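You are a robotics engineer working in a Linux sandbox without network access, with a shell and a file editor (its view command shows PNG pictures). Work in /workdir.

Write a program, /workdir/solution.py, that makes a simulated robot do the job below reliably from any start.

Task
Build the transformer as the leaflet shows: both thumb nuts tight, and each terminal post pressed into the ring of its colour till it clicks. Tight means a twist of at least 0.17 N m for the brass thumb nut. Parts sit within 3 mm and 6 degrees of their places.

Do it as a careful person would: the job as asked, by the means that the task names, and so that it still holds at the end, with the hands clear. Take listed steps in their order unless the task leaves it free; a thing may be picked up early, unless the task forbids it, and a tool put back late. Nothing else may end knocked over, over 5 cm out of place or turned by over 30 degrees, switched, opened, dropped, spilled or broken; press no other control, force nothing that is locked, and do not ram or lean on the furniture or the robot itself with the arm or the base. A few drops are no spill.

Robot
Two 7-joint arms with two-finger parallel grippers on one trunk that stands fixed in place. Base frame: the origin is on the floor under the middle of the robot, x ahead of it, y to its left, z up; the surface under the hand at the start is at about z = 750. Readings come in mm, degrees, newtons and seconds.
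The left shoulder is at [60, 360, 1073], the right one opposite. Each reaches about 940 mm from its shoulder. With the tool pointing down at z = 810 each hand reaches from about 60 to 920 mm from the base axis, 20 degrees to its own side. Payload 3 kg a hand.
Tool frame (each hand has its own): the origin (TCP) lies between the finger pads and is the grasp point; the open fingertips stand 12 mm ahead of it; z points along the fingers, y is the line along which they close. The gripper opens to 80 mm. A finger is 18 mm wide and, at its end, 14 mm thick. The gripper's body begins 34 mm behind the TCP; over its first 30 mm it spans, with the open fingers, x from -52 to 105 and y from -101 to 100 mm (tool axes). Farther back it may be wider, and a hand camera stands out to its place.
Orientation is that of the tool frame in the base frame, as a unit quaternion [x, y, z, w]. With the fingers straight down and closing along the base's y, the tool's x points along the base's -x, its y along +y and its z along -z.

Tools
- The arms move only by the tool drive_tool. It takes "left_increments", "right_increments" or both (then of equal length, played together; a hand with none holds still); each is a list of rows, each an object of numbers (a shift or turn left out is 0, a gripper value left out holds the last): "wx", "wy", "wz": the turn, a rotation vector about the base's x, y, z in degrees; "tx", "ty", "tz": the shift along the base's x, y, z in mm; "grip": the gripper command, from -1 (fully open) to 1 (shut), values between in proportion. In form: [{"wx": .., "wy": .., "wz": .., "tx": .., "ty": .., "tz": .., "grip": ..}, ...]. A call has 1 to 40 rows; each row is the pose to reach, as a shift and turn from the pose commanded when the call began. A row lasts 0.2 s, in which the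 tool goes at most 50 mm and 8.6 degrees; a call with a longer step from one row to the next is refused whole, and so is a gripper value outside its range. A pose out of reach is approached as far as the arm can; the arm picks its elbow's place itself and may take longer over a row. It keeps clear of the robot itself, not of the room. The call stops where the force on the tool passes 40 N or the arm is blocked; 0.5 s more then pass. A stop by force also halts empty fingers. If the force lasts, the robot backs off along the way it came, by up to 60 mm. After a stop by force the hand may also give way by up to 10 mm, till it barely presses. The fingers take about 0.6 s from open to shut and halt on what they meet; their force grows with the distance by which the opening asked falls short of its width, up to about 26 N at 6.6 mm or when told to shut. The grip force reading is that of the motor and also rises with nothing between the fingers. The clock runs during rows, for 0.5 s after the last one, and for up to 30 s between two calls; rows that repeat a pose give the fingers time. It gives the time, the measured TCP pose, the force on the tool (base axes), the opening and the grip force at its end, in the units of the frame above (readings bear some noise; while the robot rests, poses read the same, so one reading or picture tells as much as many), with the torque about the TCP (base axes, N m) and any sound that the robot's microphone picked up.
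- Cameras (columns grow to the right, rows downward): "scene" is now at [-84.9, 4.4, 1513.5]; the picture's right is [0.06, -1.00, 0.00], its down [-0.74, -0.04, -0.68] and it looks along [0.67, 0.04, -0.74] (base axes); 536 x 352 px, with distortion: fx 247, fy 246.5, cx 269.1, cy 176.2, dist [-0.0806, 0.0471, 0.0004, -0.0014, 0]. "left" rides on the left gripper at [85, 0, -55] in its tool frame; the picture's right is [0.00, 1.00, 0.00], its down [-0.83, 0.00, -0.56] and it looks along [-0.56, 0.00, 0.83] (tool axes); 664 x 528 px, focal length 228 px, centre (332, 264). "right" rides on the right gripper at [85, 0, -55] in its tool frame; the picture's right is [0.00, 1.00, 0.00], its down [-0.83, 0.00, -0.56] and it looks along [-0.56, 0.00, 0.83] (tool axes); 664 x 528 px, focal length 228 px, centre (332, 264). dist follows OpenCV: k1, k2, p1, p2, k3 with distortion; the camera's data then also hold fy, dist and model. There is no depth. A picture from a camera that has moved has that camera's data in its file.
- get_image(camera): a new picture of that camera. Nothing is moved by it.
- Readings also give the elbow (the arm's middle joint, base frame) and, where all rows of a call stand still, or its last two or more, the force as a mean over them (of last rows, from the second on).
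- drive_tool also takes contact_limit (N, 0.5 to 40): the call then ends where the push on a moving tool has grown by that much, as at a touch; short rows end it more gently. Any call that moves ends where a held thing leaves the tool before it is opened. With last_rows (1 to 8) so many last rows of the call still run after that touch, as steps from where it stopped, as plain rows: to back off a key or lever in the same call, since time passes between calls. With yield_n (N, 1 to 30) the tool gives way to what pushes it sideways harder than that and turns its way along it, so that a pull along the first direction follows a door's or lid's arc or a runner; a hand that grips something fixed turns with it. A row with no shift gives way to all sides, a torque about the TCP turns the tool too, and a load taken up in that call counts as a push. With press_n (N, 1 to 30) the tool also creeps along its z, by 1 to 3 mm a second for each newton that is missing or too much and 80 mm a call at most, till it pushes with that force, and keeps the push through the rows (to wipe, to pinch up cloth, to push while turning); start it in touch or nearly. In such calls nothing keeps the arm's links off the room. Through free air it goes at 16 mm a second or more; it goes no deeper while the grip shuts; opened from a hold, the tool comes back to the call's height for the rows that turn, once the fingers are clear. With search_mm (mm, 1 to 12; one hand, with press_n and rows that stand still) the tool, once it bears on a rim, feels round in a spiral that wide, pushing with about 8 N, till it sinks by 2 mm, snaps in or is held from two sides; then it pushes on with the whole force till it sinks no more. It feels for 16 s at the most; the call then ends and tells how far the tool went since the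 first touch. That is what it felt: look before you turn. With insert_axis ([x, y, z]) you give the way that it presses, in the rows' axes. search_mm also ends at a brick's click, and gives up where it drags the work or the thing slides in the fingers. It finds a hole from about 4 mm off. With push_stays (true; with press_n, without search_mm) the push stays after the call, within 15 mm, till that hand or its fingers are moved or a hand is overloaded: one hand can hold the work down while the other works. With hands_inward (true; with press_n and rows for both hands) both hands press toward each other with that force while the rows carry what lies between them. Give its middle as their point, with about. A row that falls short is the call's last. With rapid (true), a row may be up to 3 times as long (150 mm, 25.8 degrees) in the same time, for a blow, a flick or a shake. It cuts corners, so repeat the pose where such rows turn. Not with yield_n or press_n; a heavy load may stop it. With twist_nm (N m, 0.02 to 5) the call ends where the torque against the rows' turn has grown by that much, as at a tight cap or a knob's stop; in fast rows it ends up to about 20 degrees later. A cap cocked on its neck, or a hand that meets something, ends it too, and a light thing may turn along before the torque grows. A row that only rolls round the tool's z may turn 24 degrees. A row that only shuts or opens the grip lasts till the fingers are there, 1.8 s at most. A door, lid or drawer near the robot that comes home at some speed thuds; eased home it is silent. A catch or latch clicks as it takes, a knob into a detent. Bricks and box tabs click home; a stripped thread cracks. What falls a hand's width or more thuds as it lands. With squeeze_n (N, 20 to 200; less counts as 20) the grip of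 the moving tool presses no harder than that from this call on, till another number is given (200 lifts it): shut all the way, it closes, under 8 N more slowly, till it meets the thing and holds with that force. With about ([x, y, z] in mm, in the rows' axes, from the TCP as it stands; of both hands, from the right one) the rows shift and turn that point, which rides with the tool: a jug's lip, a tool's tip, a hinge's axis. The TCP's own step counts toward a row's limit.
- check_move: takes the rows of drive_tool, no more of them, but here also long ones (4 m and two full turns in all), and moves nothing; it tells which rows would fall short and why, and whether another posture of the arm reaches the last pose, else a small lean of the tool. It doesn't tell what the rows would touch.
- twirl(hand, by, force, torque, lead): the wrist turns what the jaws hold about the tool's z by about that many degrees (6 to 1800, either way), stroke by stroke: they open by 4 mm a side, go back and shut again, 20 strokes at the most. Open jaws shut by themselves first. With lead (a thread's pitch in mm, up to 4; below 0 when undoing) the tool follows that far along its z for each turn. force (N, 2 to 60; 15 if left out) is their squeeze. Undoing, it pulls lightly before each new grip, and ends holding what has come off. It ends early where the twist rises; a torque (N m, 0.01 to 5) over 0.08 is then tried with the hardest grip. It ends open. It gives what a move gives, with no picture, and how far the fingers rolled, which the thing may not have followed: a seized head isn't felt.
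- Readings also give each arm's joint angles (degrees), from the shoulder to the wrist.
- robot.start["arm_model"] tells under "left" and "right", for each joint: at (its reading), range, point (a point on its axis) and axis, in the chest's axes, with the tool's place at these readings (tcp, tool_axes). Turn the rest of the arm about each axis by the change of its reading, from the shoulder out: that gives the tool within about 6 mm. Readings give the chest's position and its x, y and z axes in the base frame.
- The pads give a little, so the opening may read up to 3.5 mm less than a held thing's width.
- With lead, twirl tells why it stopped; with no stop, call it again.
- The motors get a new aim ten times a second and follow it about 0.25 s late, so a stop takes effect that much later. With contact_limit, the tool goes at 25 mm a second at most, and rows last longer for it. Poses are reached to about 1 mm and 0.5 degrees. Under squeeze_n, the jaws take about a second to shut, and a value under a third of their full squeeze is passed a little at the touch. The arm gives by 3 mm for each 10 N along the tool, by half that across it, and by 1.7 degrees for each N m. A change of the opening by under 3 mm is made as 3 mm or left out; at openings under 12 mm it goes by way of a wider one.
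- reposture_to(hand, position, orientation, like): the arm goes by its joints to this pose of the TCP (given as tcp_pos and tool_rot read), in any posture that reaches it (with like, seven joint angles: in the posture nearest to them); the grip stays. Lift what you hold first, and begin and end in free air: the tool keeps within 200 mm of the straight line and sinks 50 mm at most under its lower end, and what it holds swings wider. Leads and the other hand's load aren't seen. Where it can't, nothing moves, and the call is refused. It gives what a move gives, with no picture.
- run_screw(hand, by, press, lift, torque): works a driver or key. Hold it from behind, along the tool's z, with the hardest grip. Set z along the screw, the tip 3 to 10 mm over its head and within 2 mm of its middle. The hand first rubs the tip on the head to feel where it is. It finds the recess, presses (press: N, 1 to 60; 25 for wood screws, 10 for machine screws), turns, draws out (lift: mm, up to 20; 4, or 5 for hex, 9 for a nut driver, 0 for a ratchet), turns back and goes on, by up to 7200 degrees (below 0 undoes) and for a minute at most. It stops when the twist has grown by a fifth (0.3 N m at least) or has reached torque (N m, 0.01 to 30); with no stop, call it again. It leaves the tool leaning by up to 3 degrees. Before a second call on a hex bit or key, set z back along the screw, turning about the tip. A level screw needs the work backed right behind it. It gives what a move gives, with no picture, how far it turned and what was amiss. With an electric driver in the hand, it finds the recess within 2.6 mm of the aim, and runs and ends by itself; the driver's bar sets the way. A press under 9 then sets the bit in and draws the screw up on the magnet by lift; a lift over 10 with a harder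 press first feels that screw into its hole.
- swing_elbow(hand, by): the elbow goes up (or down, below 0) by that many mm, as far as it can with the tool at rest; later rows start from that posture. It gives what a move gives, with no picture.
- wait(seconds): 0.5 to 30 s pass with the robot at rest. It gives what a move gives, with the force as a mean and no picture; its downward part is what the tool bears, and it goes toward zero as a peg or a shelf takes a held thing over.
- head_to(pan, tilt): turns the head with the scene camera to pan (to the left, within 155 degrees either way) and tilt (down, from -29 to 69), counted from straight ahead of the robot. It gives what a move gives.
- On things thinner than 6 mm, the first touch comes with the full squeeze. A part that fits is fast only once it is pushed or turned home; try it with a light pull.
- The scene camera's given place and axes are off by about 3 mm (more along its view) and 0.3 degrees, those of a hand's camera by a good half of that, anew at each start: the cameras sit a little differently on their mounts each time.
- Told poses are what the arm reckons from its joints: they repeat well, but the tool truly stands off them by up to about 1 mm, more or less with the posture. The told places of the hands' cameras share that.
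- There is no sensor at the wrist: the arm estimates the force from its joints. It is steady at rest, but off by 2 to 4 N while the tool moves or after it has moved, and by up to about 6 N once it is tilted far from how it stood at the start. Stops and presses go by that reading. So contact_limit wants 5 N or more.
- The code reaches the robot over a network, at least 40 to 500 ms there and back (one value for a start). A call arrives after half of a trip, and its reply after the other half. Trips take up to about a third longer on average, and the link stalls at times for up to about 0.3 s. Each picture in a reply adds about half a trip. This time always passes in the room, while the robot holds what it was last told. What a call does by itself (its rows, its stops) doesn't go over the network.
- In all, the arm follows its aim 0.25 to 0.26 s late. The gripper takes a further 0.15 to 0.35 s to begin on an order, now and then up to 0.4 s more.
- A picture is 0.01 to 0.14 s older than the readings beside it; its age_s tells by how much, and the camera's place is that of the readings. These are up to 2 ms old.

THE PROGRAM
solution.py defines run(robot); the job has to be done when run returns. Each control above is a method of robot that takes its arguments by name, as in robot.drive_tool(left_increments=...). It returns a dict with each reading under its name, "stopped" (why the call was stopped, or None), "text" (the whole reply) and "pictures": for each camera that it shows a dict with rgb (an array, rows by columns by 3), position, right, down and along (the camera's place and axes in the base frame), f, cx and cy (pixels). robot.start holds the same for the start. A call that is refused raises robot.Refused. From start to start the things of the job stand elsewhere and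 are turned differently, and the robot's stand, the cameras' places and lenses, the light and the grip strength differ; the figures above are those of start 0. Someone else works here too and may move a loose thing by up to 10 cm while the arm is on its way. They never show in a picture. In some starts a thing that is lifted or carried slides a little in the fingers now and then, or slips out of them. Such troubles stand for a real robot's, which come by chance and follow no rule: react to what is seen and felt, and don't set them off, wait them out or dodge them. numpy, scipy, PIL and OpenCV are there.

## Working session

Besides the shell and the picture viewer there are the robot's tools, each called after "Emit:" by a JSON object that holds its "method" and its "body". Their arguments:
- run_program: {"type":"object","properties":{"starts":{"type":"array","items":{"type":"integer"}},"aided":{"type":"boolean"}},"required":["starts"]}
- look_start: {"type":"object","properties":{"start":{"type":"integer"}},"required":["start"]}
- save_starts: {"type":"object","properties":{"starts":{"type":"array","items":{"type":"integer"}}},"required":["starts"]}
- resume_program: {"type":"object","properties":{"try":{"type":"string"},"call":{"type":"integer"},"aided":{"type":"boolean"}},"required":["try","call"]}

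Start 0 reads:
time: 0.0
left_tcp_pos: [465.0, 223.0, 1090.1]
left_tool_rot: [-0.001, 1.0, 0.0, -0.001]
left_contact_force: [0.0, 0.0, 0.0]
left_moment: [0.0, 0.0, 0.0]
left_opening: 80.1
left_finger_force: 0.0
left_joint angles: [9.1, -21.9, 8.9, 138.5, 3.8, 63.3, 15.7]
left_elbow: [16.0, 354.2, 1396.9]
right_tcp_pos: [664.2, -162.4, 1088.8]
right_tool_rot: [0.0, 1.0, 0.0, 0.0]
right_contact_force: [0.0, 0.0, 0.0]
right_moment: [0.0, 0.0, 0.0]
right_opening: 80.1
right_finger_force: 0.1
right_joint angles: [14.4, 14.7, 4.1, 96.6, -1.1, 68.8, 18.7]
right_elbow: [213.1, -314.0, 1358.0]
chest position: [-0.0, 0.2, 1073.0]
chest axes: [[1.0, 0.0004, 0.0], [-0.0004, 1.0, 0.0], [0.0, 0.0, 1.0]]
head pan, tilt: [3.2, 47.5]
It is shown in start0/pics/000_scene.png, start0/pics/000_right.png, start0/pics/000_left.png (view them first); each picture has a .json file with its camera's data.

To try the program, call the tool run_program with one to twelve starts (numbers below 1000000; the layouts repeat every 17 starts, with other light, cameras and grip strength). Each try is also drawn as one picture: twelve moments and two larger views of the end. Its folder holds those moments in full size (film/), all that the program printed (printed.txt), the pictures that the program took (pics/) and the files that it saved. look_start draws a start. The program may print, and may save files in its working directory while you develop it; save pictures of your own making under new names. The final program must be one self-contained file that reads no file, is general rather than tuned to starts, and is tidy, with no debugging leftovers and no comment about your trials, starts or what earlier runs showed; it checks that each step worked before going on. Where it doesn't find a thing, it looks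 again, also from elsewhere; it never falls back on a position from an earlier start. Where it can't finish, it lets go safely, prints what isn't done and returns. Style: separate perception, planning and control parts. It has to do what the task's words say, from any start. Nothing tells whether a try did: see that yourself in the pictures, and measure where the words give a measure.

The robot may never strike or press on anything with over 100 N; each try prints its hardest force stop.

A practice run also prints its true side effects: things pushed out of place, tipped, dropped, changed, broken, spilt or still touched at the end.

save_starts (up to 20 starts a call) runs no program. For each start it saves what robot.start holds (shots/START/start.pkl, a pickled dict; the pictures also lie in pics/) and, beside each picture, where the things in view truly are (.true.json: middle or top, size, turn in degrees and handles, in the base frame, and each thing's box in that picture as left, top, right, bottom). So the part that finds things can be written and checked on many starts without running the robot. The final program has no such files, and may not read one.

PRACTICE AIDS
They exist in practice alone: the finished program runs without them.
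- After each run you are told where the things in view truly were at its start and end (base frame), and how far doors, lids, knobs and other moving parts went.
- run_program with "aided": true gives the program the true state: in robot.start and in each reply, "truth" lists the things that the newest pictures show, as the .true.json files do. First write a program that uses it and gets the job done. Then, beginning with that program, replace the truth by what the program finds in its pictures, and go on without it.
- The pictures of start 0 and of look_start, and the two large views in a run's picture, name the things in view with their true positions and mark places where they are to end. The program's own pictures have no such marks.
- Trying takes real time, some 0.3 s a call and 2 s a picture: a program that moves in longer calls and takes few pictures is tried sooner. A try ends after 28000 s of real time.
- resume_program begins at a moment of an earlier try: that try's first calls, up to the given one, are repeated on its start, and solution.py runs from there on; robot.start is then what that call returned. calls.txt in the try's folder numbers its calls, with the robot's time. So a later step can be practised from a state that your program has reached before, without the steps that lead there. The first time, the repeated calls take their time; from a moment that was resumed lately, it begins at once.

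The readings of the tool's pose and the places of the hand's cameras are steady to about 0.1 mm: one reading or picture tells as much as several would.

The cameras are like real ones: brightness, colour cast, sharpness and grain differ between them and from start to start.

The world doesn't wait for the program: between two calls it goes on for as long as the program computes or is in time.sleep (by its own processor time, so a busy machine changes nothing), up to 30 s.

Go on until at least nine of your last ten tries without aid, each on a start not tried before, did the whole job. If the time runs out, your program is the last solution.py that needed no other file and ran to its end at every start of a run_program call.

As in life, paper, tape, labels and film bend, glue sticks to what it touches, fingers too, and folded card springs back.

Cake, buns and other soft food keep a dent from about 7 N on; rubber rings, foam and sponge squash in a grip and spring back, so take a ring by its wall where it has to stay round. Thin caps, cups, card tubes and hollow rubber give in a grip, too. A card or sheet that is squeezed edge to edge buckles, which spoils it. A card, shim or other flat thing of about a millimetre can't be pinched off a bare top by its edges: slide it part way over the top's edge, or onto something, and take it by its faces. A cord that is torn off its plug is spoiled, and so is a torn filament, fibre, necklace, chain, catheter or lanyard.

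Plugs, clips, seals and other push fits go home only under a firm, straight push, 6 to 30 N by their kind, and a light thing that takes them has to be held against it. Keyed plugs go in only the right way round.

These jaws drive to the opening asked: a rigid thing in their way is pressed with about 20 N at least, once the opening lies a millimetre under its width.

```bash
cd /workdir; ls -laR . | head -50; cat start0/pics/*.json; nproc; python3 -V
```

```text
.:
total 16
drwxr-xr-x  4 agent agent 4096 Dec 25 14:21 .
drwxr-xr-x 22 root  root  4096 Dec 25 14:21 ..
drwxr-xr-x  2 agent agent 4096 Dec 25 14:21 pics
drwxr-xr-x  3 agent agent 4096 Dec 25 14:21 start0

./pics:
total 8
drwxr-xr-x 2 agent agent 4096 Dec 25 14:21 .
drwxr-xr-x 4 agent agent 4096 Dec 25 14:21 ..

./start0:
total 12
drwxr-xr-x 3 agent agent 4096 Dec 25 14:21 .
drwxr-xr-x 4 agent agent 4096 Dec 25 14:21 ..
drwxr-xr-x 2 agent agent 4096 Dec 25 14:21 pics

./start0/pics:
total 1244
drwxr-xr-x 2 agent agent   4096 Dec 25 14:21 .
drwxr-xr-x 3 agent agent   4096 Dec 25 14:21 ..
-rw-r--r-- 1 agent agent    195 Jan  1  1970 000_left.json
-rw-r--r-- 1 agent agent 497057 Jan  1  1970 000_left.png
-rw-r--r-- 1 agent agent    195 Jan  1  1970 000_right.json
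-rw-r--r-- 1 agent agent 438180 Jan  1  1970 000_right.png
-rw-r--r-- 1 agent agent    273 Jan  1  1970 000_scene.json
-rw-r--r-- 1 agent agent 312106 Jan  1  1970 000_scene.png
{"position": [379.7, 222.6, 1144.5], "right": [-0.0019, 1.0, -0.0015], "down": [0.8275, 0.0024, 0.5615], "along": [0.5615, -0.0002, -0.8275], "f": 228.0, "cx": 332.0, "cy": 264.0, "age_s": 0.027}{"position": [579.4, -162.8, 1143.7], "right": [-0.0013, 1.0, -0.0006], "down": [0.8267, 0.0014, 0.5625], "along": [0.5625, 0.0002, -0.8267], "f": 228.0, "cx": 332.0, "cy": 264.0, "age_s": 0.043}{"position": [-84.9, 4.4, 1513.5], "right": [0.0564, -0.9984, 0.0], "down": [-0.7362, -0.0416, -0.6755], "along": [0.6744, 0.0381, -0.7374], "f": 247.0, "cx": 269.1, "cy": 176.2, "fy": 246.5, "dist": [-0.0806, 0.0471, 0.0004, -0.0014, 0], "model": "radial", "age_s": 0.024}2
Python 3.13.15
```

View /workdir/start0/pics/000_scene.png

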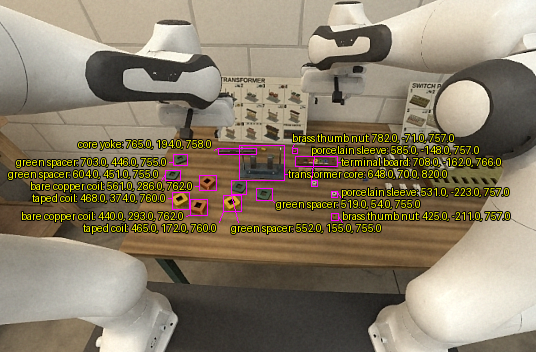

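View /workdir/start0/pics/000_right.png

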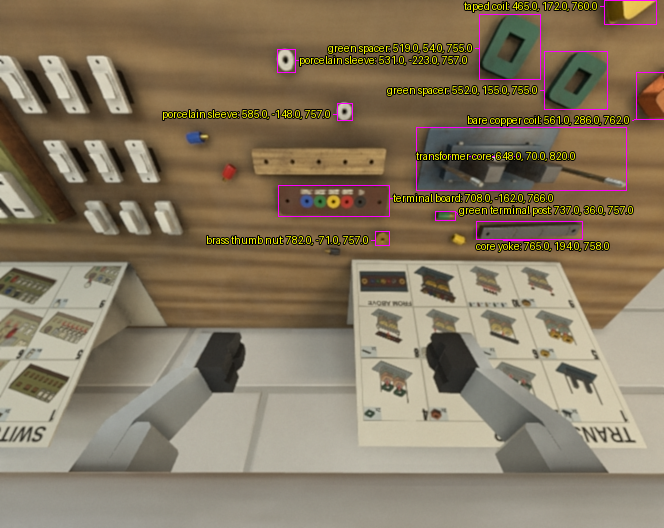

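View /workdir/start0/pics/000_left.png

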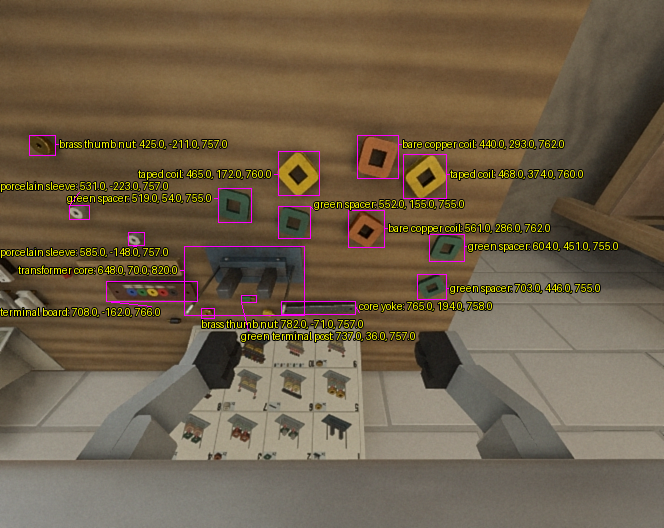

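Emit:
{"method": "save_starts", "body": {"starts": [0,1,2,3,4,5,6,7,8,9,10,11,12,13,14,15,16]}}

```text
shots/0: start.pkl, pics/000_scene.true.json, pics/000_right.true.json, pics/000_left.true.json
shots/1: start.pkl, pics/000_scene.true.json, pics/000_right.true.json, pics/000_left.true.json
shots/2: start.pkl, pics/000_scene.true.json, pics/000_right.true.json, pics/000_left.true.json
shots/3: start.pkl, pics/000_scene.true.json, pics/000_right.true.json, pics/000_left.true.json
shots/4: start.pkl, pics/000_scene.true.json, pics/000_right.true.json, pics/000_left.true.json
shots/5: start.pkl, pics/000_scene.true.json, pics/000_right.true.json, pics/000_left.true.json
shots/6: start.pkl, pics/000_scene.true.json, pics/000_right.true.json, pics/000_left.true.json
shots/7: start.pkl, pics/000_scene.true.json, pics/000_right.true.json, pics/000_left.true.json
shots/8: start.pkl, pics/000_scene.true.json, pics/000_right.true.json, pics/000_left.true.json
shots/9: start.pkl, pics/000_scene.true.json, pics/000_right.true.json, pics/000_left.true.json
shots/10: start.pkl, pics/000_scene.true.json, pics/000_right.true.json, pics/000_left.true.json
shots/11: start.pkl, pics/000_scene.true.json, pics/000_right.true.json, pics/000_left.true.json
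shots/12: start.pkl, pics/000_scene.true.json, pics/000_right.true.json, pics/000_left.true.json
shots/13: start.pkl, pics/000_scene.true.json, pics/000_right.true.json, pics/000_left.true.json
shots/14: start.pkl, pics/000_scene.true.json, pics/000_right.true.json, pics/000_left.true.json
shots/15: start.pkl, pics/000_scene.true.json, pics/000_right.true.json, pics/000_left.true.json
shots/16: start.pkl, pics/000_scene.true.json, pics/000_right.true.json, pics/000_left.true.json
```

Emit:
{"method": "look_start", "body": {"start": 1}}

```text
time: 0.0
left_tcp_pos: [569.5, 309.2, 1113.4]
left_tool_rot: [0.0, 1.0, 0.0, 0.0]
left_contact_force: [0.0, 0.0, 0.0]
left_moment: [0.0, 0.0, 0.0]
left_opening: 79.9
left_finger_force: 0.1
left_joint angles: [2.2, -7.8, 3.4, 121.2, 0.5, 66.7, 5.3]
left_elbow: [98.1, 354.1, 1397.0]
right_tcp_pos: [642.2, -140.4, 1058.4]
right_tool_rot: [0.0, 1.0, 0.0, 0.0]
right_contact_force: [0.0, 0.0, 0.0]
right_moment: [0.0, 0.0, 0.0]
right_opening: 79.9
right_finger_force: 0.1
right_joint angles: [16.7, 13.4, 4.3, 103.0, -1.1, 63.6, 21.4]
right_elbow: [205.0, -310.0, 1361.0]
chest position: [0.1, -0.2, 1073.1]
chest axes: [[1.0, 0.0004, 0.0], [-0.0004, 1.0, 0.0], [0.0, 0.0, 1.0]]
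head pan, tilt: [-0.3, 44.3]
pictures: runs/002_start1/pics/000_scene.png, runs/002_start1/pics/000_right.png, runs/002_start1/pics/000_left.png
```

```bash
cd /workdir; ls shots/0 shots/0/pics; cat shots/0/pics/000_right.true.json; echo; python3 -c "
import pickle
s=pickle.load(open('shots/0/start.pkl','rb'))
for k,v in s.items():
    if k!='pictures': print(k, repr(v)[:2500])
print({k:{a:(b.shape if hasattr(b,'shape') else b) for a,b in v.items()} for k,v in s['pictures'].items()})
"; pip list 2>/dev/null; free -g
```

```text
shots/0:
pics
start.pkl

shots/0/pics:
000_left.json
000_left.png
000_left.true.json
000_right.json
000_right.png
000_right.true.json
000_scene.json
000_scene.png
000_scene.true.json
{"time_s": 0.0, "things": [{"name": "transformer core", "centre": [648.0, 70.0, 820.0], "size": [190.0, 90.0, 141.0], "yaw": -90.0, "tilt": 0, "foot_top_z": [750.0, 891.0], "box": [416, 127, 626, 190]}, {"name": "green spacer", "centre": [519.0, 54.0, 755.0], "size": [50.0, 50.0, 10.0], "yaw": 163.0, "tilt": 0, "foot_top_z": [750.0, 760.0], "box": [479, 14, 540, 79]}, {"name": "green spacer", "centre": [604.0, 451.0, 755.0], "size": [50.0, 50.0, 10.0], "yaw": 80.0, "tilt": 0, "foot_top_z": [750.0, 760.0]}, {"name": "bare copper coil", "centre": [440.0, 293.0, 762.0], "size": [50.0, 50.0, 24.0], "yaw": -12.0, "tilt": 0, "foot_top_z": [750.0, 774.0]}, {"name": "bare copper coil", "centre": [561.0, 286.0, 762.0], "size": [50.0, 50.0, 24.0], "yaw": -32.0, "tilt": 0, "foot_top_z": [750.0, 774.0], "box": [636, 72, 664, 119]}, {"name": "green spacer", "centre": [703.0, 446.0, 755.0], "size": [50.0, 50.0, 10.0], "yaw": 32.0, "tilt": 0, "foot_top_z": [750.0, 760.0]}, {"name": "green spacer", "centre": [552.0, 155.0, 755.0], "size": [50.0, 50.0, 10.0], "yaw": 72.0, "tilt": 0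, "foot_top_z": [750.0, 760.0], "box": [544, 51, 607, 109]}, {"name": "taped coil", "centre": [468.0, 374.0, 760.0], "size": [50.0, 50.0, 20.0], "yaw": -138.0, "tilt": 0, "foot_top_z": [750.0, 770.0]}, {"name": "taped coil", "centre": [465.0, 172.0, 760.0], "size": [50.0, 50.0, 20.0], "yaw": -140.0, "tilt": 0, "foot_top_z": [750.0, 770.0], "box": [604, 0, 656, 24]}, {"name": "core yoke", "centre": [765.0, 194.0, 758.0], "size": [172.0, 22.0, 16.0], "yaw": 93.0, "tilt": 0, "foot_top_z": [750.0, 766.0], "box": [476, 221, 582, 239]}, {"name": "porcelain sleeve", "centre": [585.0, -148.0, 757.0], "size": [20.0, 20.0, 14.0], "yaw": 4.0, "tilt": 0, "foot_top_z": [750.0, 764.0], "box": [337, 103, 352, 120]}, {"name": "porcelain sleeve", "centre": [531.0, -223.0, 757.0], "size": [20.0, 20.0, 14.0], "yaw": -112.0, "tilt": 0, "foot_top_z": [750.0, 764.0], "box": [277, 49, 295, 72]}, {"name": "terminal board", "centre": [708.0, -162.0, 766.0], "size": [178.0, 48.0, 8.0], "yaw": -91.0, "tilt": 0, "foot_top_z": [762.0, 770.0], "box": [278, 185, 389, 216]}, {"name": "brass thumb nut", "centre": [425.0, -211.0, 757.0], "size": [25.0, 25.0, 14.0], "yaw": -24.0, "tilt": 0, "foot_top_z": [750.0, 764.0]}, {"name": "brass thumb nut", "centre": [782.0, -71.0, 757.0], "size": [25.0, 25.0, 14.0], "yaw": -67.0, "tilt": 0, "foot_top_z": [750.0, 764.0], "box": [375, 231, 389, 245]}, {"name": "green terminal post", "centre": [737.0, 36.0, 757.0], "size": [15.0, 15.0, 30.0], "yaw": -92.0, "tilt": 90, "foot_top_z": [750.0, 765.0], "box": [435, 211, 455, 220]}]}
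stopped None
text 'time: 0.0\nleft_tcp_pos: [465.0, 223.0, 1090.1]\nleft_tool_rot: [-0.001, 1.0, 0.0, -0.001]\nleft_contact_force: [0.0, 0.0, 0.0]\nleft_moment: [0.0, 0.0, 0.0]\nleft_opening: 80.1\nleft_finger_force: 0.0\nleft_joint angles: [9.1, -21.9, 8.9, 138.5, 3.8, 63.3, 15.7]\nleft_elbow: [16.0, 354.2, 1396.9]\nright_tcp_pos: [664.2, -162.4, 1088.8]\nright_tool_rot: [0.0, 1.0, 0.0, 0.0]\nright_contact_force: [0.0, 0.0, 0.0]\nright_moment: [0.0, 0.0, 0.0]\nright_opening: 80.1\nright_finger_force: 0.1\nright_joint angles: [14.4, 14.7, 4.1, 96.6, -1.1, 68.8, 18.7]\nright_elbow: [213.1, -314.0, 1358.0]\nchest position: [-0.0, 0.2, 1073.0]\nchest axes: [[1.0, 0.0004, 0.0], [-0.0004, 1.0, 0.0], [0.0, 0.0, 1.0]]\nhead pan, tilt: [3.2, 47.5]'
time 0.0
left_tcp_pos [465.0, 223.0, 1090.1]
left_tool_rot [-0.001, 1.0, 0.0, -0.001]
left_contact_force [0.0, 0.0, 0.0]
left_moment [0.0, 0.0, 0.0]
left_opening 80.1
left_finger_force 0.0
left_joint angles [9.1, -21.9, 8.9, 138.5, 3.8, 63.3, 15.7]
left_elbow [16.0, 354.2, 1396.9]
right_tcp_pos [664.2, -162.4, 1088.8]
right_tool_rot [0.0, 1.0, 0.0, 0.0]
right_contact_force [0.0, 0.0, 0.0]
right_moment [0.0, 0.0, 0.0]
right_opening 80.1
right_finger_force 0.1
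right_joint angles [14.4, 14.7, 4.1, 96.6, -1.1, 68.8, 18.7]
right_elbow [213.1, -314.0, 1358.0]
chest position [-0.0, 0.2, 1073.0]
chest axes [[1.0, 0.0004, 0.0], [-0.0004, 1.0, 0.0], [0.0, 0.0, 1.0]]
head pan, tilt [3.2, 47.5]
arm_model {'left': {'at': [9.05, -21.95, 8.9, 138.49, 3.75, 63.34, 15.69], 'range': [[-164.0, 164.0], [-99.0, 99.0], [-164.0, 164.0], [6.0, 174.0], [-164.0, 164.0], [-33.0, 179.0], [-209.0, 119.0]], 'point': [[60.0, 360.0, 0.0], [60.0, 360.0, 0.0], [-56.6, 378.6, 293.1], [16.0, 354.1, 323.6], [380.5, 246.4, 224.4], [380.5, 246.4, 224.4], [465.1, 222.7, 117.2]], 'axis': [[0.0, 0.0, -1.0], [0.1573, 0.9875, 0.0], [0.3691, -0.0588, -0.9275], [0.2972, 0.9531, 0.0578], [-0.86, 0.2409, 0.4498], [0.2694, 0.963, -0.0006], [0.0014, 0.0003, 1.0]], 'slides': [False, False, False, False, False, False, False], 'tcp': [464.9, 222.7, 17.2], 'tool_axes': [[-1.0, -0.001, 0.0014], [-0.001, 1.0, -0.0003], [-0.0014, -0.0003, -1.0]]}, 'right': {'at': [14.4, 14.67, 4.11, 96.59, -1.08, 68.78, 18.75], 'range': [[-164.0, 164.0], [-99.0, 99.0], [-164.0, 164.0], [6.0, 174.0], [-164.0, 164.0], [-33.0, 179.0], [-209.0, 119.0]], 'point': [[60.0, -360.0, 0.0], [60.0, -360.0, 0.0], [137.5, -340.1, 305.7], [213.1, -314.6, 284.9], [580.8, -191.2, 222.8], [580.8, -191.2, 222.8], [664.1, -162.8, 115.8]], 'axis': [[0.0, 0.0, 1.0], [-0.2487, 0.9686, 0.0], [0.2452, 0.063, 0.9674], [-0.3152, 0.9488, 0.0181], [0.8826, 0.3002, -0.3618], [-0.3218, 0.9468, 0.0005], [0.0, 0.0006, -1.0]], 'slides': [False, False, False, False, False, False, False], 'tcp': [664.1, -162.8, 15.8], 'tool_axes': [[-1.0, -0.0004, 0.0], [-0.0004, 1.0, 0.0006], [0.0, 0.0006, -1.0]]}}
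{'scene': {'position': (3,), 'right': (3,), 'down': (3,), 'along': (3,), 'f': 247.0, 'cx': 269.1, 'cy': 176.2, 'fy': 246.5, 'dist': (5,), 'model': 'radial', 'age_s': 0.024, 'rgb': (352, 536, 3)}, 'right': {'position': (3,), 'right': (3,), 'down': (3,), 'along': (3,), 'f': 228.0, 'cx': 332.0, 'cy': 264.0, 'age_s': 0.043, 'rgb': (528, 664, 3)}, 'left': {'position': (3,), 'right': (3,), 'down': (3,), 'along': (3,), 'f': 228.0, 'cx': 332.0, 'cy': 264.0, 'age_s': 0.027, 'rgb': (528, 664, 3)}}
               total        used        free      shared  buff/cache   available
Mem:               3           0           3           0           0           3
Swap:              0           0           0
```

View /workdir/runs/002_start1/pics/000_scene.png

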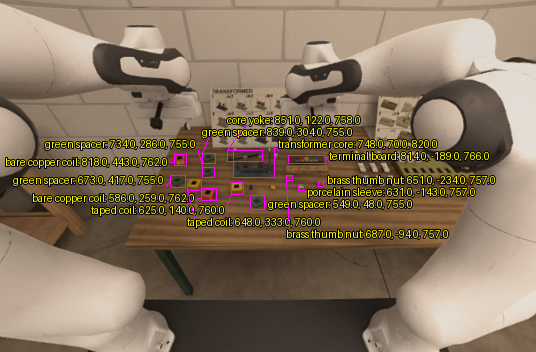

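View /workdir/runs/002_start1/pics/000_right.png

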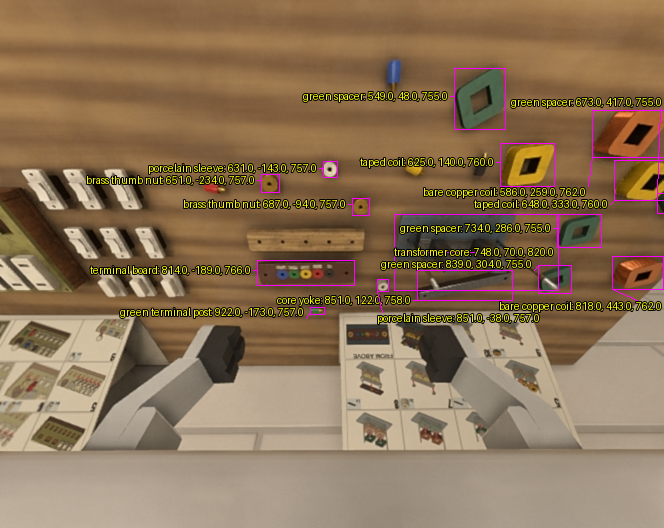

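```bash
cd /workdir; cat > tab.py <<'E'
import json,pickle
for s in range(17):
    T={}
    for c in ['scene','left','right']:
        for t in json.load(open(f'shots/{s}/pics/000_{c}.true.json'))['things']:
            T[(t['name'],tuple(t['centre']))]=t
    st=pickle.load(open(f'shots/{s}/start.pkl','rb'))
    print('---',s,st['left_tcp_pos'],st['right_tcp_pos'],st['chest position'])
    print('; '.join(f"{k[0].split()[0][:4]}{k[0].split()[-1][:4]} {int(k[1][0])},{int(k[1][1])},{int(k[1][2])} {int(t['yaw'])}"+(f" t{t['tilt']}" if t['tilt'] else '') for k,t in sorted(T.items())))
E
python3 tab.py; python3 -c "
import cv2,scipy,numpy;print(cv2.__version__,scipy.__version__,numpy.__version__)
import pickle
s=pickle.load(open('shots/0/start.pkl','rb'))
im=s['pictures']['right']['rgb'][:,:,::-1]
cv2.imwrite('v.png',cv2.resize(im[20:460,170:664],None,fx=3,fy=3,interpolation=cv2.INTER_CUBIC))
"; python3 -c "import torch" ; python3 -c "import sklearn"; python3 -c "import matplotlib"; which gcc g++
```

```text
--- 0 [465.0, 223.0, 1090.1] [664.2, -162.4, 1088.8] [-0.0, 0.2, 1073.0]
barecoil 440,293,762 -12; barecoil 561,286,762 -32; brasnut 425,-211,757 -24; brasnut 782,-71,757 -67; coreyoke 765,194,758 93; greespac 519,54,755 163; greespac 552,155,755 72; greespac 604,451,755 80; greespac 703,446,755 32; greepost 737,36,757 -92 t90; porcslee 531,-223,757 -112; porcslee 585,-148,757 4; tapecoil 465,172,760 -140; tapecoil 468,374,760 -138; termboar 708,-162,766 -91; trancore 648,70,820 -90
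--- 1 [569.5, 309.2, 1113.4] [642.2, -140.4, 1058.4] [0.1, -0.2, 1073.1]
barecoil 586,259,762 -7; barecoil 818,443,762 -159; brasnut 651,-234,757 -20; brasnut 687,-94,757 -38; coreyoke 851,122,758 107; greespac 549,48,755 120; greespac 673,417,755 -36; greespac 734,286,755 -163; greespac 839,304,755 -150; greepost 922,-173,757 -91 t90; porcslee 631,-143,757 164; porcslee 851,-38,757 -67; tapecoil 625,140,760 7; tapecoil 648,333,760 174; termboar 814,-189,766 -88; trancore 748,70,820 -90
--- 2 [617.8, 318.9, 1005.9] [585.7, -253.6, 1060.3] [-0.1, 0.1, 1072.9]
barecoil 640,342,762 124; barecoil 882,284,762 31; brasnut 484,-237,757 -104; brasnut 794,-350,757 99; coreyoke 752,31,758 -89; greespac 464,261,755 -53; greespac 523,65,755 -45; greespac 671,426,755 68; greespac 704,191,755 -73; greepost 743,-94,757 -170 t90; porcslee 465,-43,757 -96; porcslee 604,179,757 94; tapecoil 529,161,760 56; tapecoil 532,367,760 128; termboar 728,-230,766 -90; trancore 645,17,820 -97
--- 3 [658.2, 174.5, 1050.6] [600.4, -307.3, 1078.1] [-0.1, -0.0, 1072.9]
barecoil 742,84,762 -135; barecoil 818,317,762 106; brasnut 665,-424,757 36; brasnut 864,-198,757 24; coreyoke 867,-68,758 -107; greespac 492,68,755 -173; greespac 574,54,755 -169; greespac 678,274,755 94; greespac 882,111,755 -177; greepost 541,-149,757 168 t90; porcslee 628,-69,757 0; porcslee 658,-325,757 94; tapecoil 726,180,760 138; tapecoil 890,202,760 -67; termboar 864,-338,766 -87; trancore 744,-94,820 -88
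--- 4 [608.7, 228.2, 1102.7] [597.8, -216.1, 1066.4] [0.2, -0.1, 1072.8]
barecoil 708,255,762 1; barecoil 720,420,762 -165; brasnut 655,-41,757 92; brasnut 773,-386,757 -136; coreyoke 873,45,758 -74; greespac 526,217,755 58; greespac 648,333,755 -24; greespac 708,179,755 31; greespac 767,341,755 71; greepost 634,89,757 48 t90; porcslee 522,68,757 53; porcslee 941,-348,757 164; tapecoil 555,335,760 -91; tapecoil 872,251,760 145; termboar 828,-183,766 -94; trancore 748,20,820 -90
--- 5 [590.2, 203.6, 1011.3] [597.0, -249.4, 1018.3] [-0.0, -0.1, 1073.1]
barecoil 684,282,762 -92; barecoil 716,115,762 -95; brasnut 544,-295,757 -115; brasnut 753,-430,757 -77; coreyoke 485,-16,758 90; greespac 569,68,755 23; greespac 606,299,755 -148; greespac 639,202,755 39; greespac 780,250,755 50; greepost 607,-359,757 82 t90; porcslee 630,-271,757 133; porcslee 806,-137,757 -60; tapecoil 793,-3,760 91; tapecoil 800,353,760 -51; termboar 789,-261,766 -93; trancore 693,-35,820 95
--- 6 [479.0, 76.6, 1022.9] [572.4, -324.5, 1083.5] [0.1, -0.2, 1072.9]
barecoil 474,252,762 156; barecoil 682,22,762 -94; brasnut 429,-212,757 -115; brasnut 713,-552,757 -132; coreyoke 767,-81,758 -78; greespac 432,-55,755 -94; greespac 437,70,755 139; greespac 593,126,755 -38; greespac 685,99,755 57; greepost 656,-533,757 95 t90; porcslee 484,-132,757 139; porcslee 911,-364,757 -83; tapecoil 555,-62,760 -81; tapecoil 806,170,760 138; termboar 737,-351,766 -79; trancore 656,-142,820 -90
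--- 7 [514.8, 184.6, 1062.5] [563.0, -195.9, 1008.3] [0.2, 0.2, 1073.0]
barecoil 442,188,762 -15; barecoil 669,287,762 -167; brasnut 595,-266,757 48; brasnut 803,-345,757 -37; coreyoke 762,-64,758 -90; greespac 485,90,755 -67; greespac 504,-135,755 174; greespac 539,204,755 -65; greespac 550,-43,755 -117; greepost 754,-446,757 -166 t90; porcslee 415,-330,757 3; porcslee 434,-376,757 129; tapecoil 700,116,760 -167; tapecoil 748,273,760 26; termboar 728,-330,766 -90; trancore 666,-68,820 -101
--- 8 [542.7, 235.0, 1068.9] [578.9, -166.2, 1111.2] [0.0, -0.0, 1073.0]
barecoil 679,402,762 127; barecoil 768,264,762 138; brasnut 604,-375,757 -92; brasnut 709,-100,757 159; coreyoke 741,110,758 -89; greespac 464,350,755 102; greespac 522,13,755 95; greespac 532,177,755 -109; greespac 645,278,755 -121; greepost 451,17,757 36 t90; porcslee 590,-206,757 -5; porcslee 604,-119,757 -172; tapecoil 406,188,760 -6; tapecoil 587,436,760 98; termboar 712,-235,766 -88; trancore 648,47,820 -91
--- 9 [589.1, 276.9, 1053.6] [569.3, -177.8, 1075.0] [-0.1, -0.0, 1073.0]
barecoil 626,319,762 63; barecoil 645,175,762 80; brasnut 797,-206,757 44; brasnut 845,-279,757 -19; coreyoke 784,-29,758 -89; greespac 451,-42,755 37; greespac 460,145,755 104; greespac 548,-25,755 179; greespac 710,275,755 -1; greepost 550,-299,757 142 t90; porcslee 459,-304,757 174; porcslee 575,-185,757 59; tapecoil 745,114,760 169; tapecoil 793,278,760 -179; termboar 721,-286,766 -90; trancore 646,-30,820 -89
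--- 10 [503.6, 265.5, 1038.2] [517.5, -178.2, 1067.2] [0.0, 0.1, 1073.2]
barecoil 684,360,762 -129; barecoil 894,278,762 27; brasnut 549,-54,757 -168; brasnut 777,-451,757 28; coreyoke 828,4,758 -99; greespac 436,198,755 155; greespac 503,73,755 56; greespac 559,191,755 107; greespac 665,146,755 -180; greepost 502,-11,757 -19 t90; porcslee 571,-133,757 61; porcslee 586,5,757 -91; tapecoil 647,238,760 -141; tapecoil 786,182,760 -144; termboar 806,-281,766 -98; trancore 703,6,820 -86
--- 11 [650.2, 163.0, 1095.4] [538.7, -332.8, 1062.7] [0.2, -0.1, 1073.1]
barecoil 524,58,762 27; barecoil 568,-167,762 -177; brasnut 559,-498,757 -67; brasnut 797,-289,757 27; coreyoke 494,-38,758 15; greespac 533,179,755 54; greespac 615,199,755 102; greespac 634,105,755 -140; greespac 653,287,755 -136; greepost 680,-365,757 85 t90; porcslee 588,-347,757 -31; porcslee 759,-570,757 173; tapecoil 752,191,760 -170; tapecoil 770,62,760 133; termboar 728,-380,766 -90; trancore 704,-123,820 -102
--- 12 [602.9, 221.4, 1050.1] [571.6, -369.9, 1109.1] [-0.0, 0.1, 1072.9]
barecoil 532,42,762 -122; barecoil 673,271,762 -169; brasnut 532,-408,757 -66; brasnut 797,-290,757 -57; coreyoke 750,-132,758 -97; greespac 446,77,755 -76; greespac 464,214,755 60; greespac 679,6,755 82; greespac 791,198,755 67; greepost 799,-399,757 -160 t90; porcslee 504,-94,757 27; porcslee 516,-258,757 175; tapecoil 582,261,760 -78; tapecoil 624,146,760 -40; termboar 725,-378,766 -87; trancore 652,-147,820 -82
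--- 13 [543.8, 229.6, 1047.6] [628.5, -228.3, 1036.9] [0.0, -0.0, 1073.0]
barecoil 626,222,762 -97; barecoil 811,425,762 164; brasnut 482,-82,757 93; brasnut 548,-128,757 165; coreyoke 789,9,758 -87; greespac 534,13,755 -176; greespac 590,109,755 -14; greespac 793,189,755 90; greespac 812,288,755 -111; greepost 647,155,757 169 t90; porcslee 606,-17,757 -177; porcslee 837,-194,757 -72; tapecoil 510,189,760 84; tapecoil 660,394,760 85; termboar 760,-206,766 -89; trancore 689,19,820 -93
--- 14 [507.4, 316.9, 1051.7] [552.2, -176.5, 1027.8] [0.0, 0.1, 1073.1]
barecoil 460,274,762 33; barecoil 688,96,762 46; brasnut 419,-315,757 57; brasnut 746,-382,757 10; coreyoke 809,41,758 -94; greespac 569,423,755 39; greespac 716,175,755 84; greespac 727,-27,755 136; greespac 826,216,755 25; greepost 560,-147,757 3 t90; porcslee 606,-358,757 110; porcslee 687,-95,757 72; tapecoil 618,253,760 70; tapecoil 783,315,760 -99; termboar 814,-245,766 -89; trancore 533,55,820 -138
--- 15 [595.1, 170.3, 1039.4] [619.7, -319.0, 1094.6] [0.1, -0.0, 1073.0]
barecoil 561,20,762 -104; barecoil 680,261,762 60; brasnut 543,-550,757 102; brasnut 771,-252,757 81; coreyoke 763,-122,758 -93; greespac 479,95,755 39; greespac 483,-268,755 73; greespac 767,55,755 81; greespac 786,140,755 153; greepost 530,-113,757 -159 t90; porcslee 519,-355,757 -140; porcslee 586,-535,757 74; tapecoil 686,109,760 176; tapecoil 694,25,760 -1; termboar 734,-380,766 -101; trancore 648,-130,820 -90
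--- 16 [586.6, 197.4, 1040.9] [597.7, -343.2, 1106.9] [-0.1, -0.1, 1073.1]
barecoil 650,377,762 67; barecoil 811,313,762 107; brasnut 621,-253,757 135; brasnut 636,-188,757 155; coreyoke 537,16,758 153; greespac 487,345,755 -17; greespac 546,-155,755 61; greespac 744,232,755 -39; greespac 784,115,755 -36; greepost 597,-73,757 -102 t90; porcslee 542,-446,757 2; porcslee 638,-319,757 78; tapecoil 505,157,760 -65; tapecoil 628,177,760 148; termboar 768,-277,766 -88; trancore 698,-30,820 -90
4.12.0 1.16.1 2.3.5Traceback (most recent call last):
  File "<string>", line 1, in <module>
    import torch
ModuleNotFoundError: No module named 'torch'
Traceback (most recent call last):
  File "<string>", line 1, in <module>
    import sklearn
ModuleNotFoundError: No module named 'sklearn'
Traceback (most recent call last):
  File "<string>", line 1, in <module>
    import matplotlib
ModuleNotFoundError: No module named 'matplotlib'
which: no gcc in (/usr/local/sbin:/usr/local/bin:/usr/sbin:/usr/bin:/sbin:/bin)
which: no g++ in (/usr/local/sbin:/usr/local/bin:/usr/sbin:/usr/bin:/sbin:/bin)
```

View /workdir/v.png

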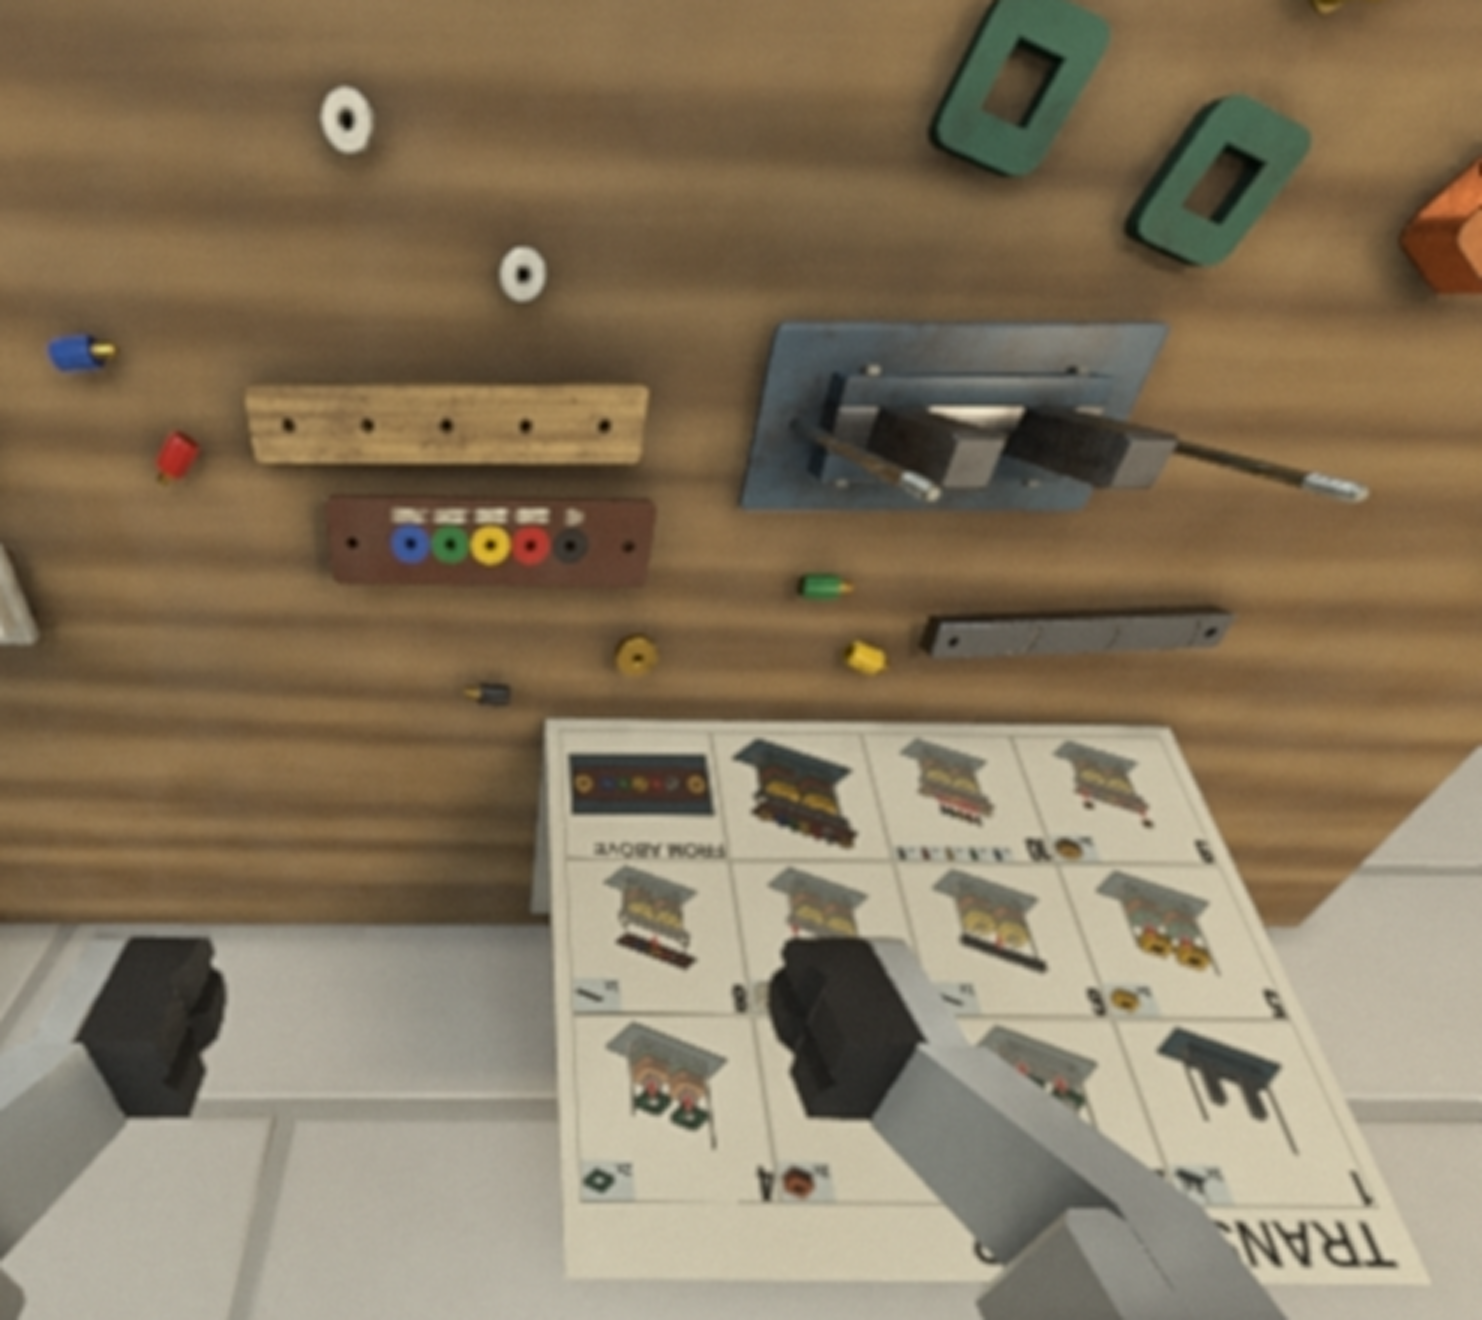

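```bash
cd /workdir; cat > common.py <<'E'
import numpy as np, cv2, pickle, json
def proj(pic,P):
    P=np.asarray(P,float); d=P-np.asarray(pic['position'])
    x=d@np.asarray(pic['right']); y=d@np.asarray(pic['down']); z=d@np.asarray(pic['along'])
    x=x/z;y=y/z
    if 'dist' in pic:
        k1,k2,p1,p2,k3=pic['dist']; r2=x*x+y*y; k=1+k1*r2+k2*r2*r2+k3*r2**3
        x,y=x*k+2*p1*x*y+p2*(r2+2*x*x), y*k+p1*(r2+2*y*y)+2*p2*x*y
    return np.stack([pic['f']*x+pic['cx'],pic.get('fy',pic['f'])*y+pic['cy']],-1),z
def ortho(pic,x0,x1,y0,y1,z,res):
    # rows: x decreasing ; cols: y decreasing
    xs=np.arange(x1,x0,-res); ys=np.arange(y1,y0,-res)
    X,Y=np.meshgrid(xs,ys,indexing='ij')
    uv,d=proj(pic,np.stack([X,Y,np.full_like(X,z)],-1))
    uv[d<1]=-99
    return cv2.remap(pic['rgb'],uv[...,0].astype('f4'),uv[...,1].astype('f4'),cv2.INTER_CUBIC)
def truth(s):
    T={}
    for c in ['scene','left','right']:
        for t in json.load(open(f'shots/{s}/pics/000_{c}.true.json'))['things']:
            T[(t['name'],tuple(t['centre']))]=t
    return list(T.values())
E
python3 -c "
from common import *
ims=[]
for s in range(16):
    st=pickle.load(open(f'shots/{s}/start.pkl','rb'))
    ims.append(st['pictures']['scene']['rgb'][40:280,60:500,::-1])
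cv2.imwrite('v.png',np.vstack([np.hstack(ims[i*4:i*4+4]) for i in range(4)]))
ims=[]
for s in range(1,17):
    st=pickle.load(open(f'shots/{s}/start.pkl','rb'))
    ims.append(cv2.resize(st['pictures']['right']['rgb'][:460,:,::-1],None,fx=.7,fy=.7,interpolation=cv2.INTER_AREA))
cv2.imwrite('v2.png',np.vstack([np.hstack(ims[i*4:i*4+4]) for i in range(4)]))
"
```

```text
(no output)
```

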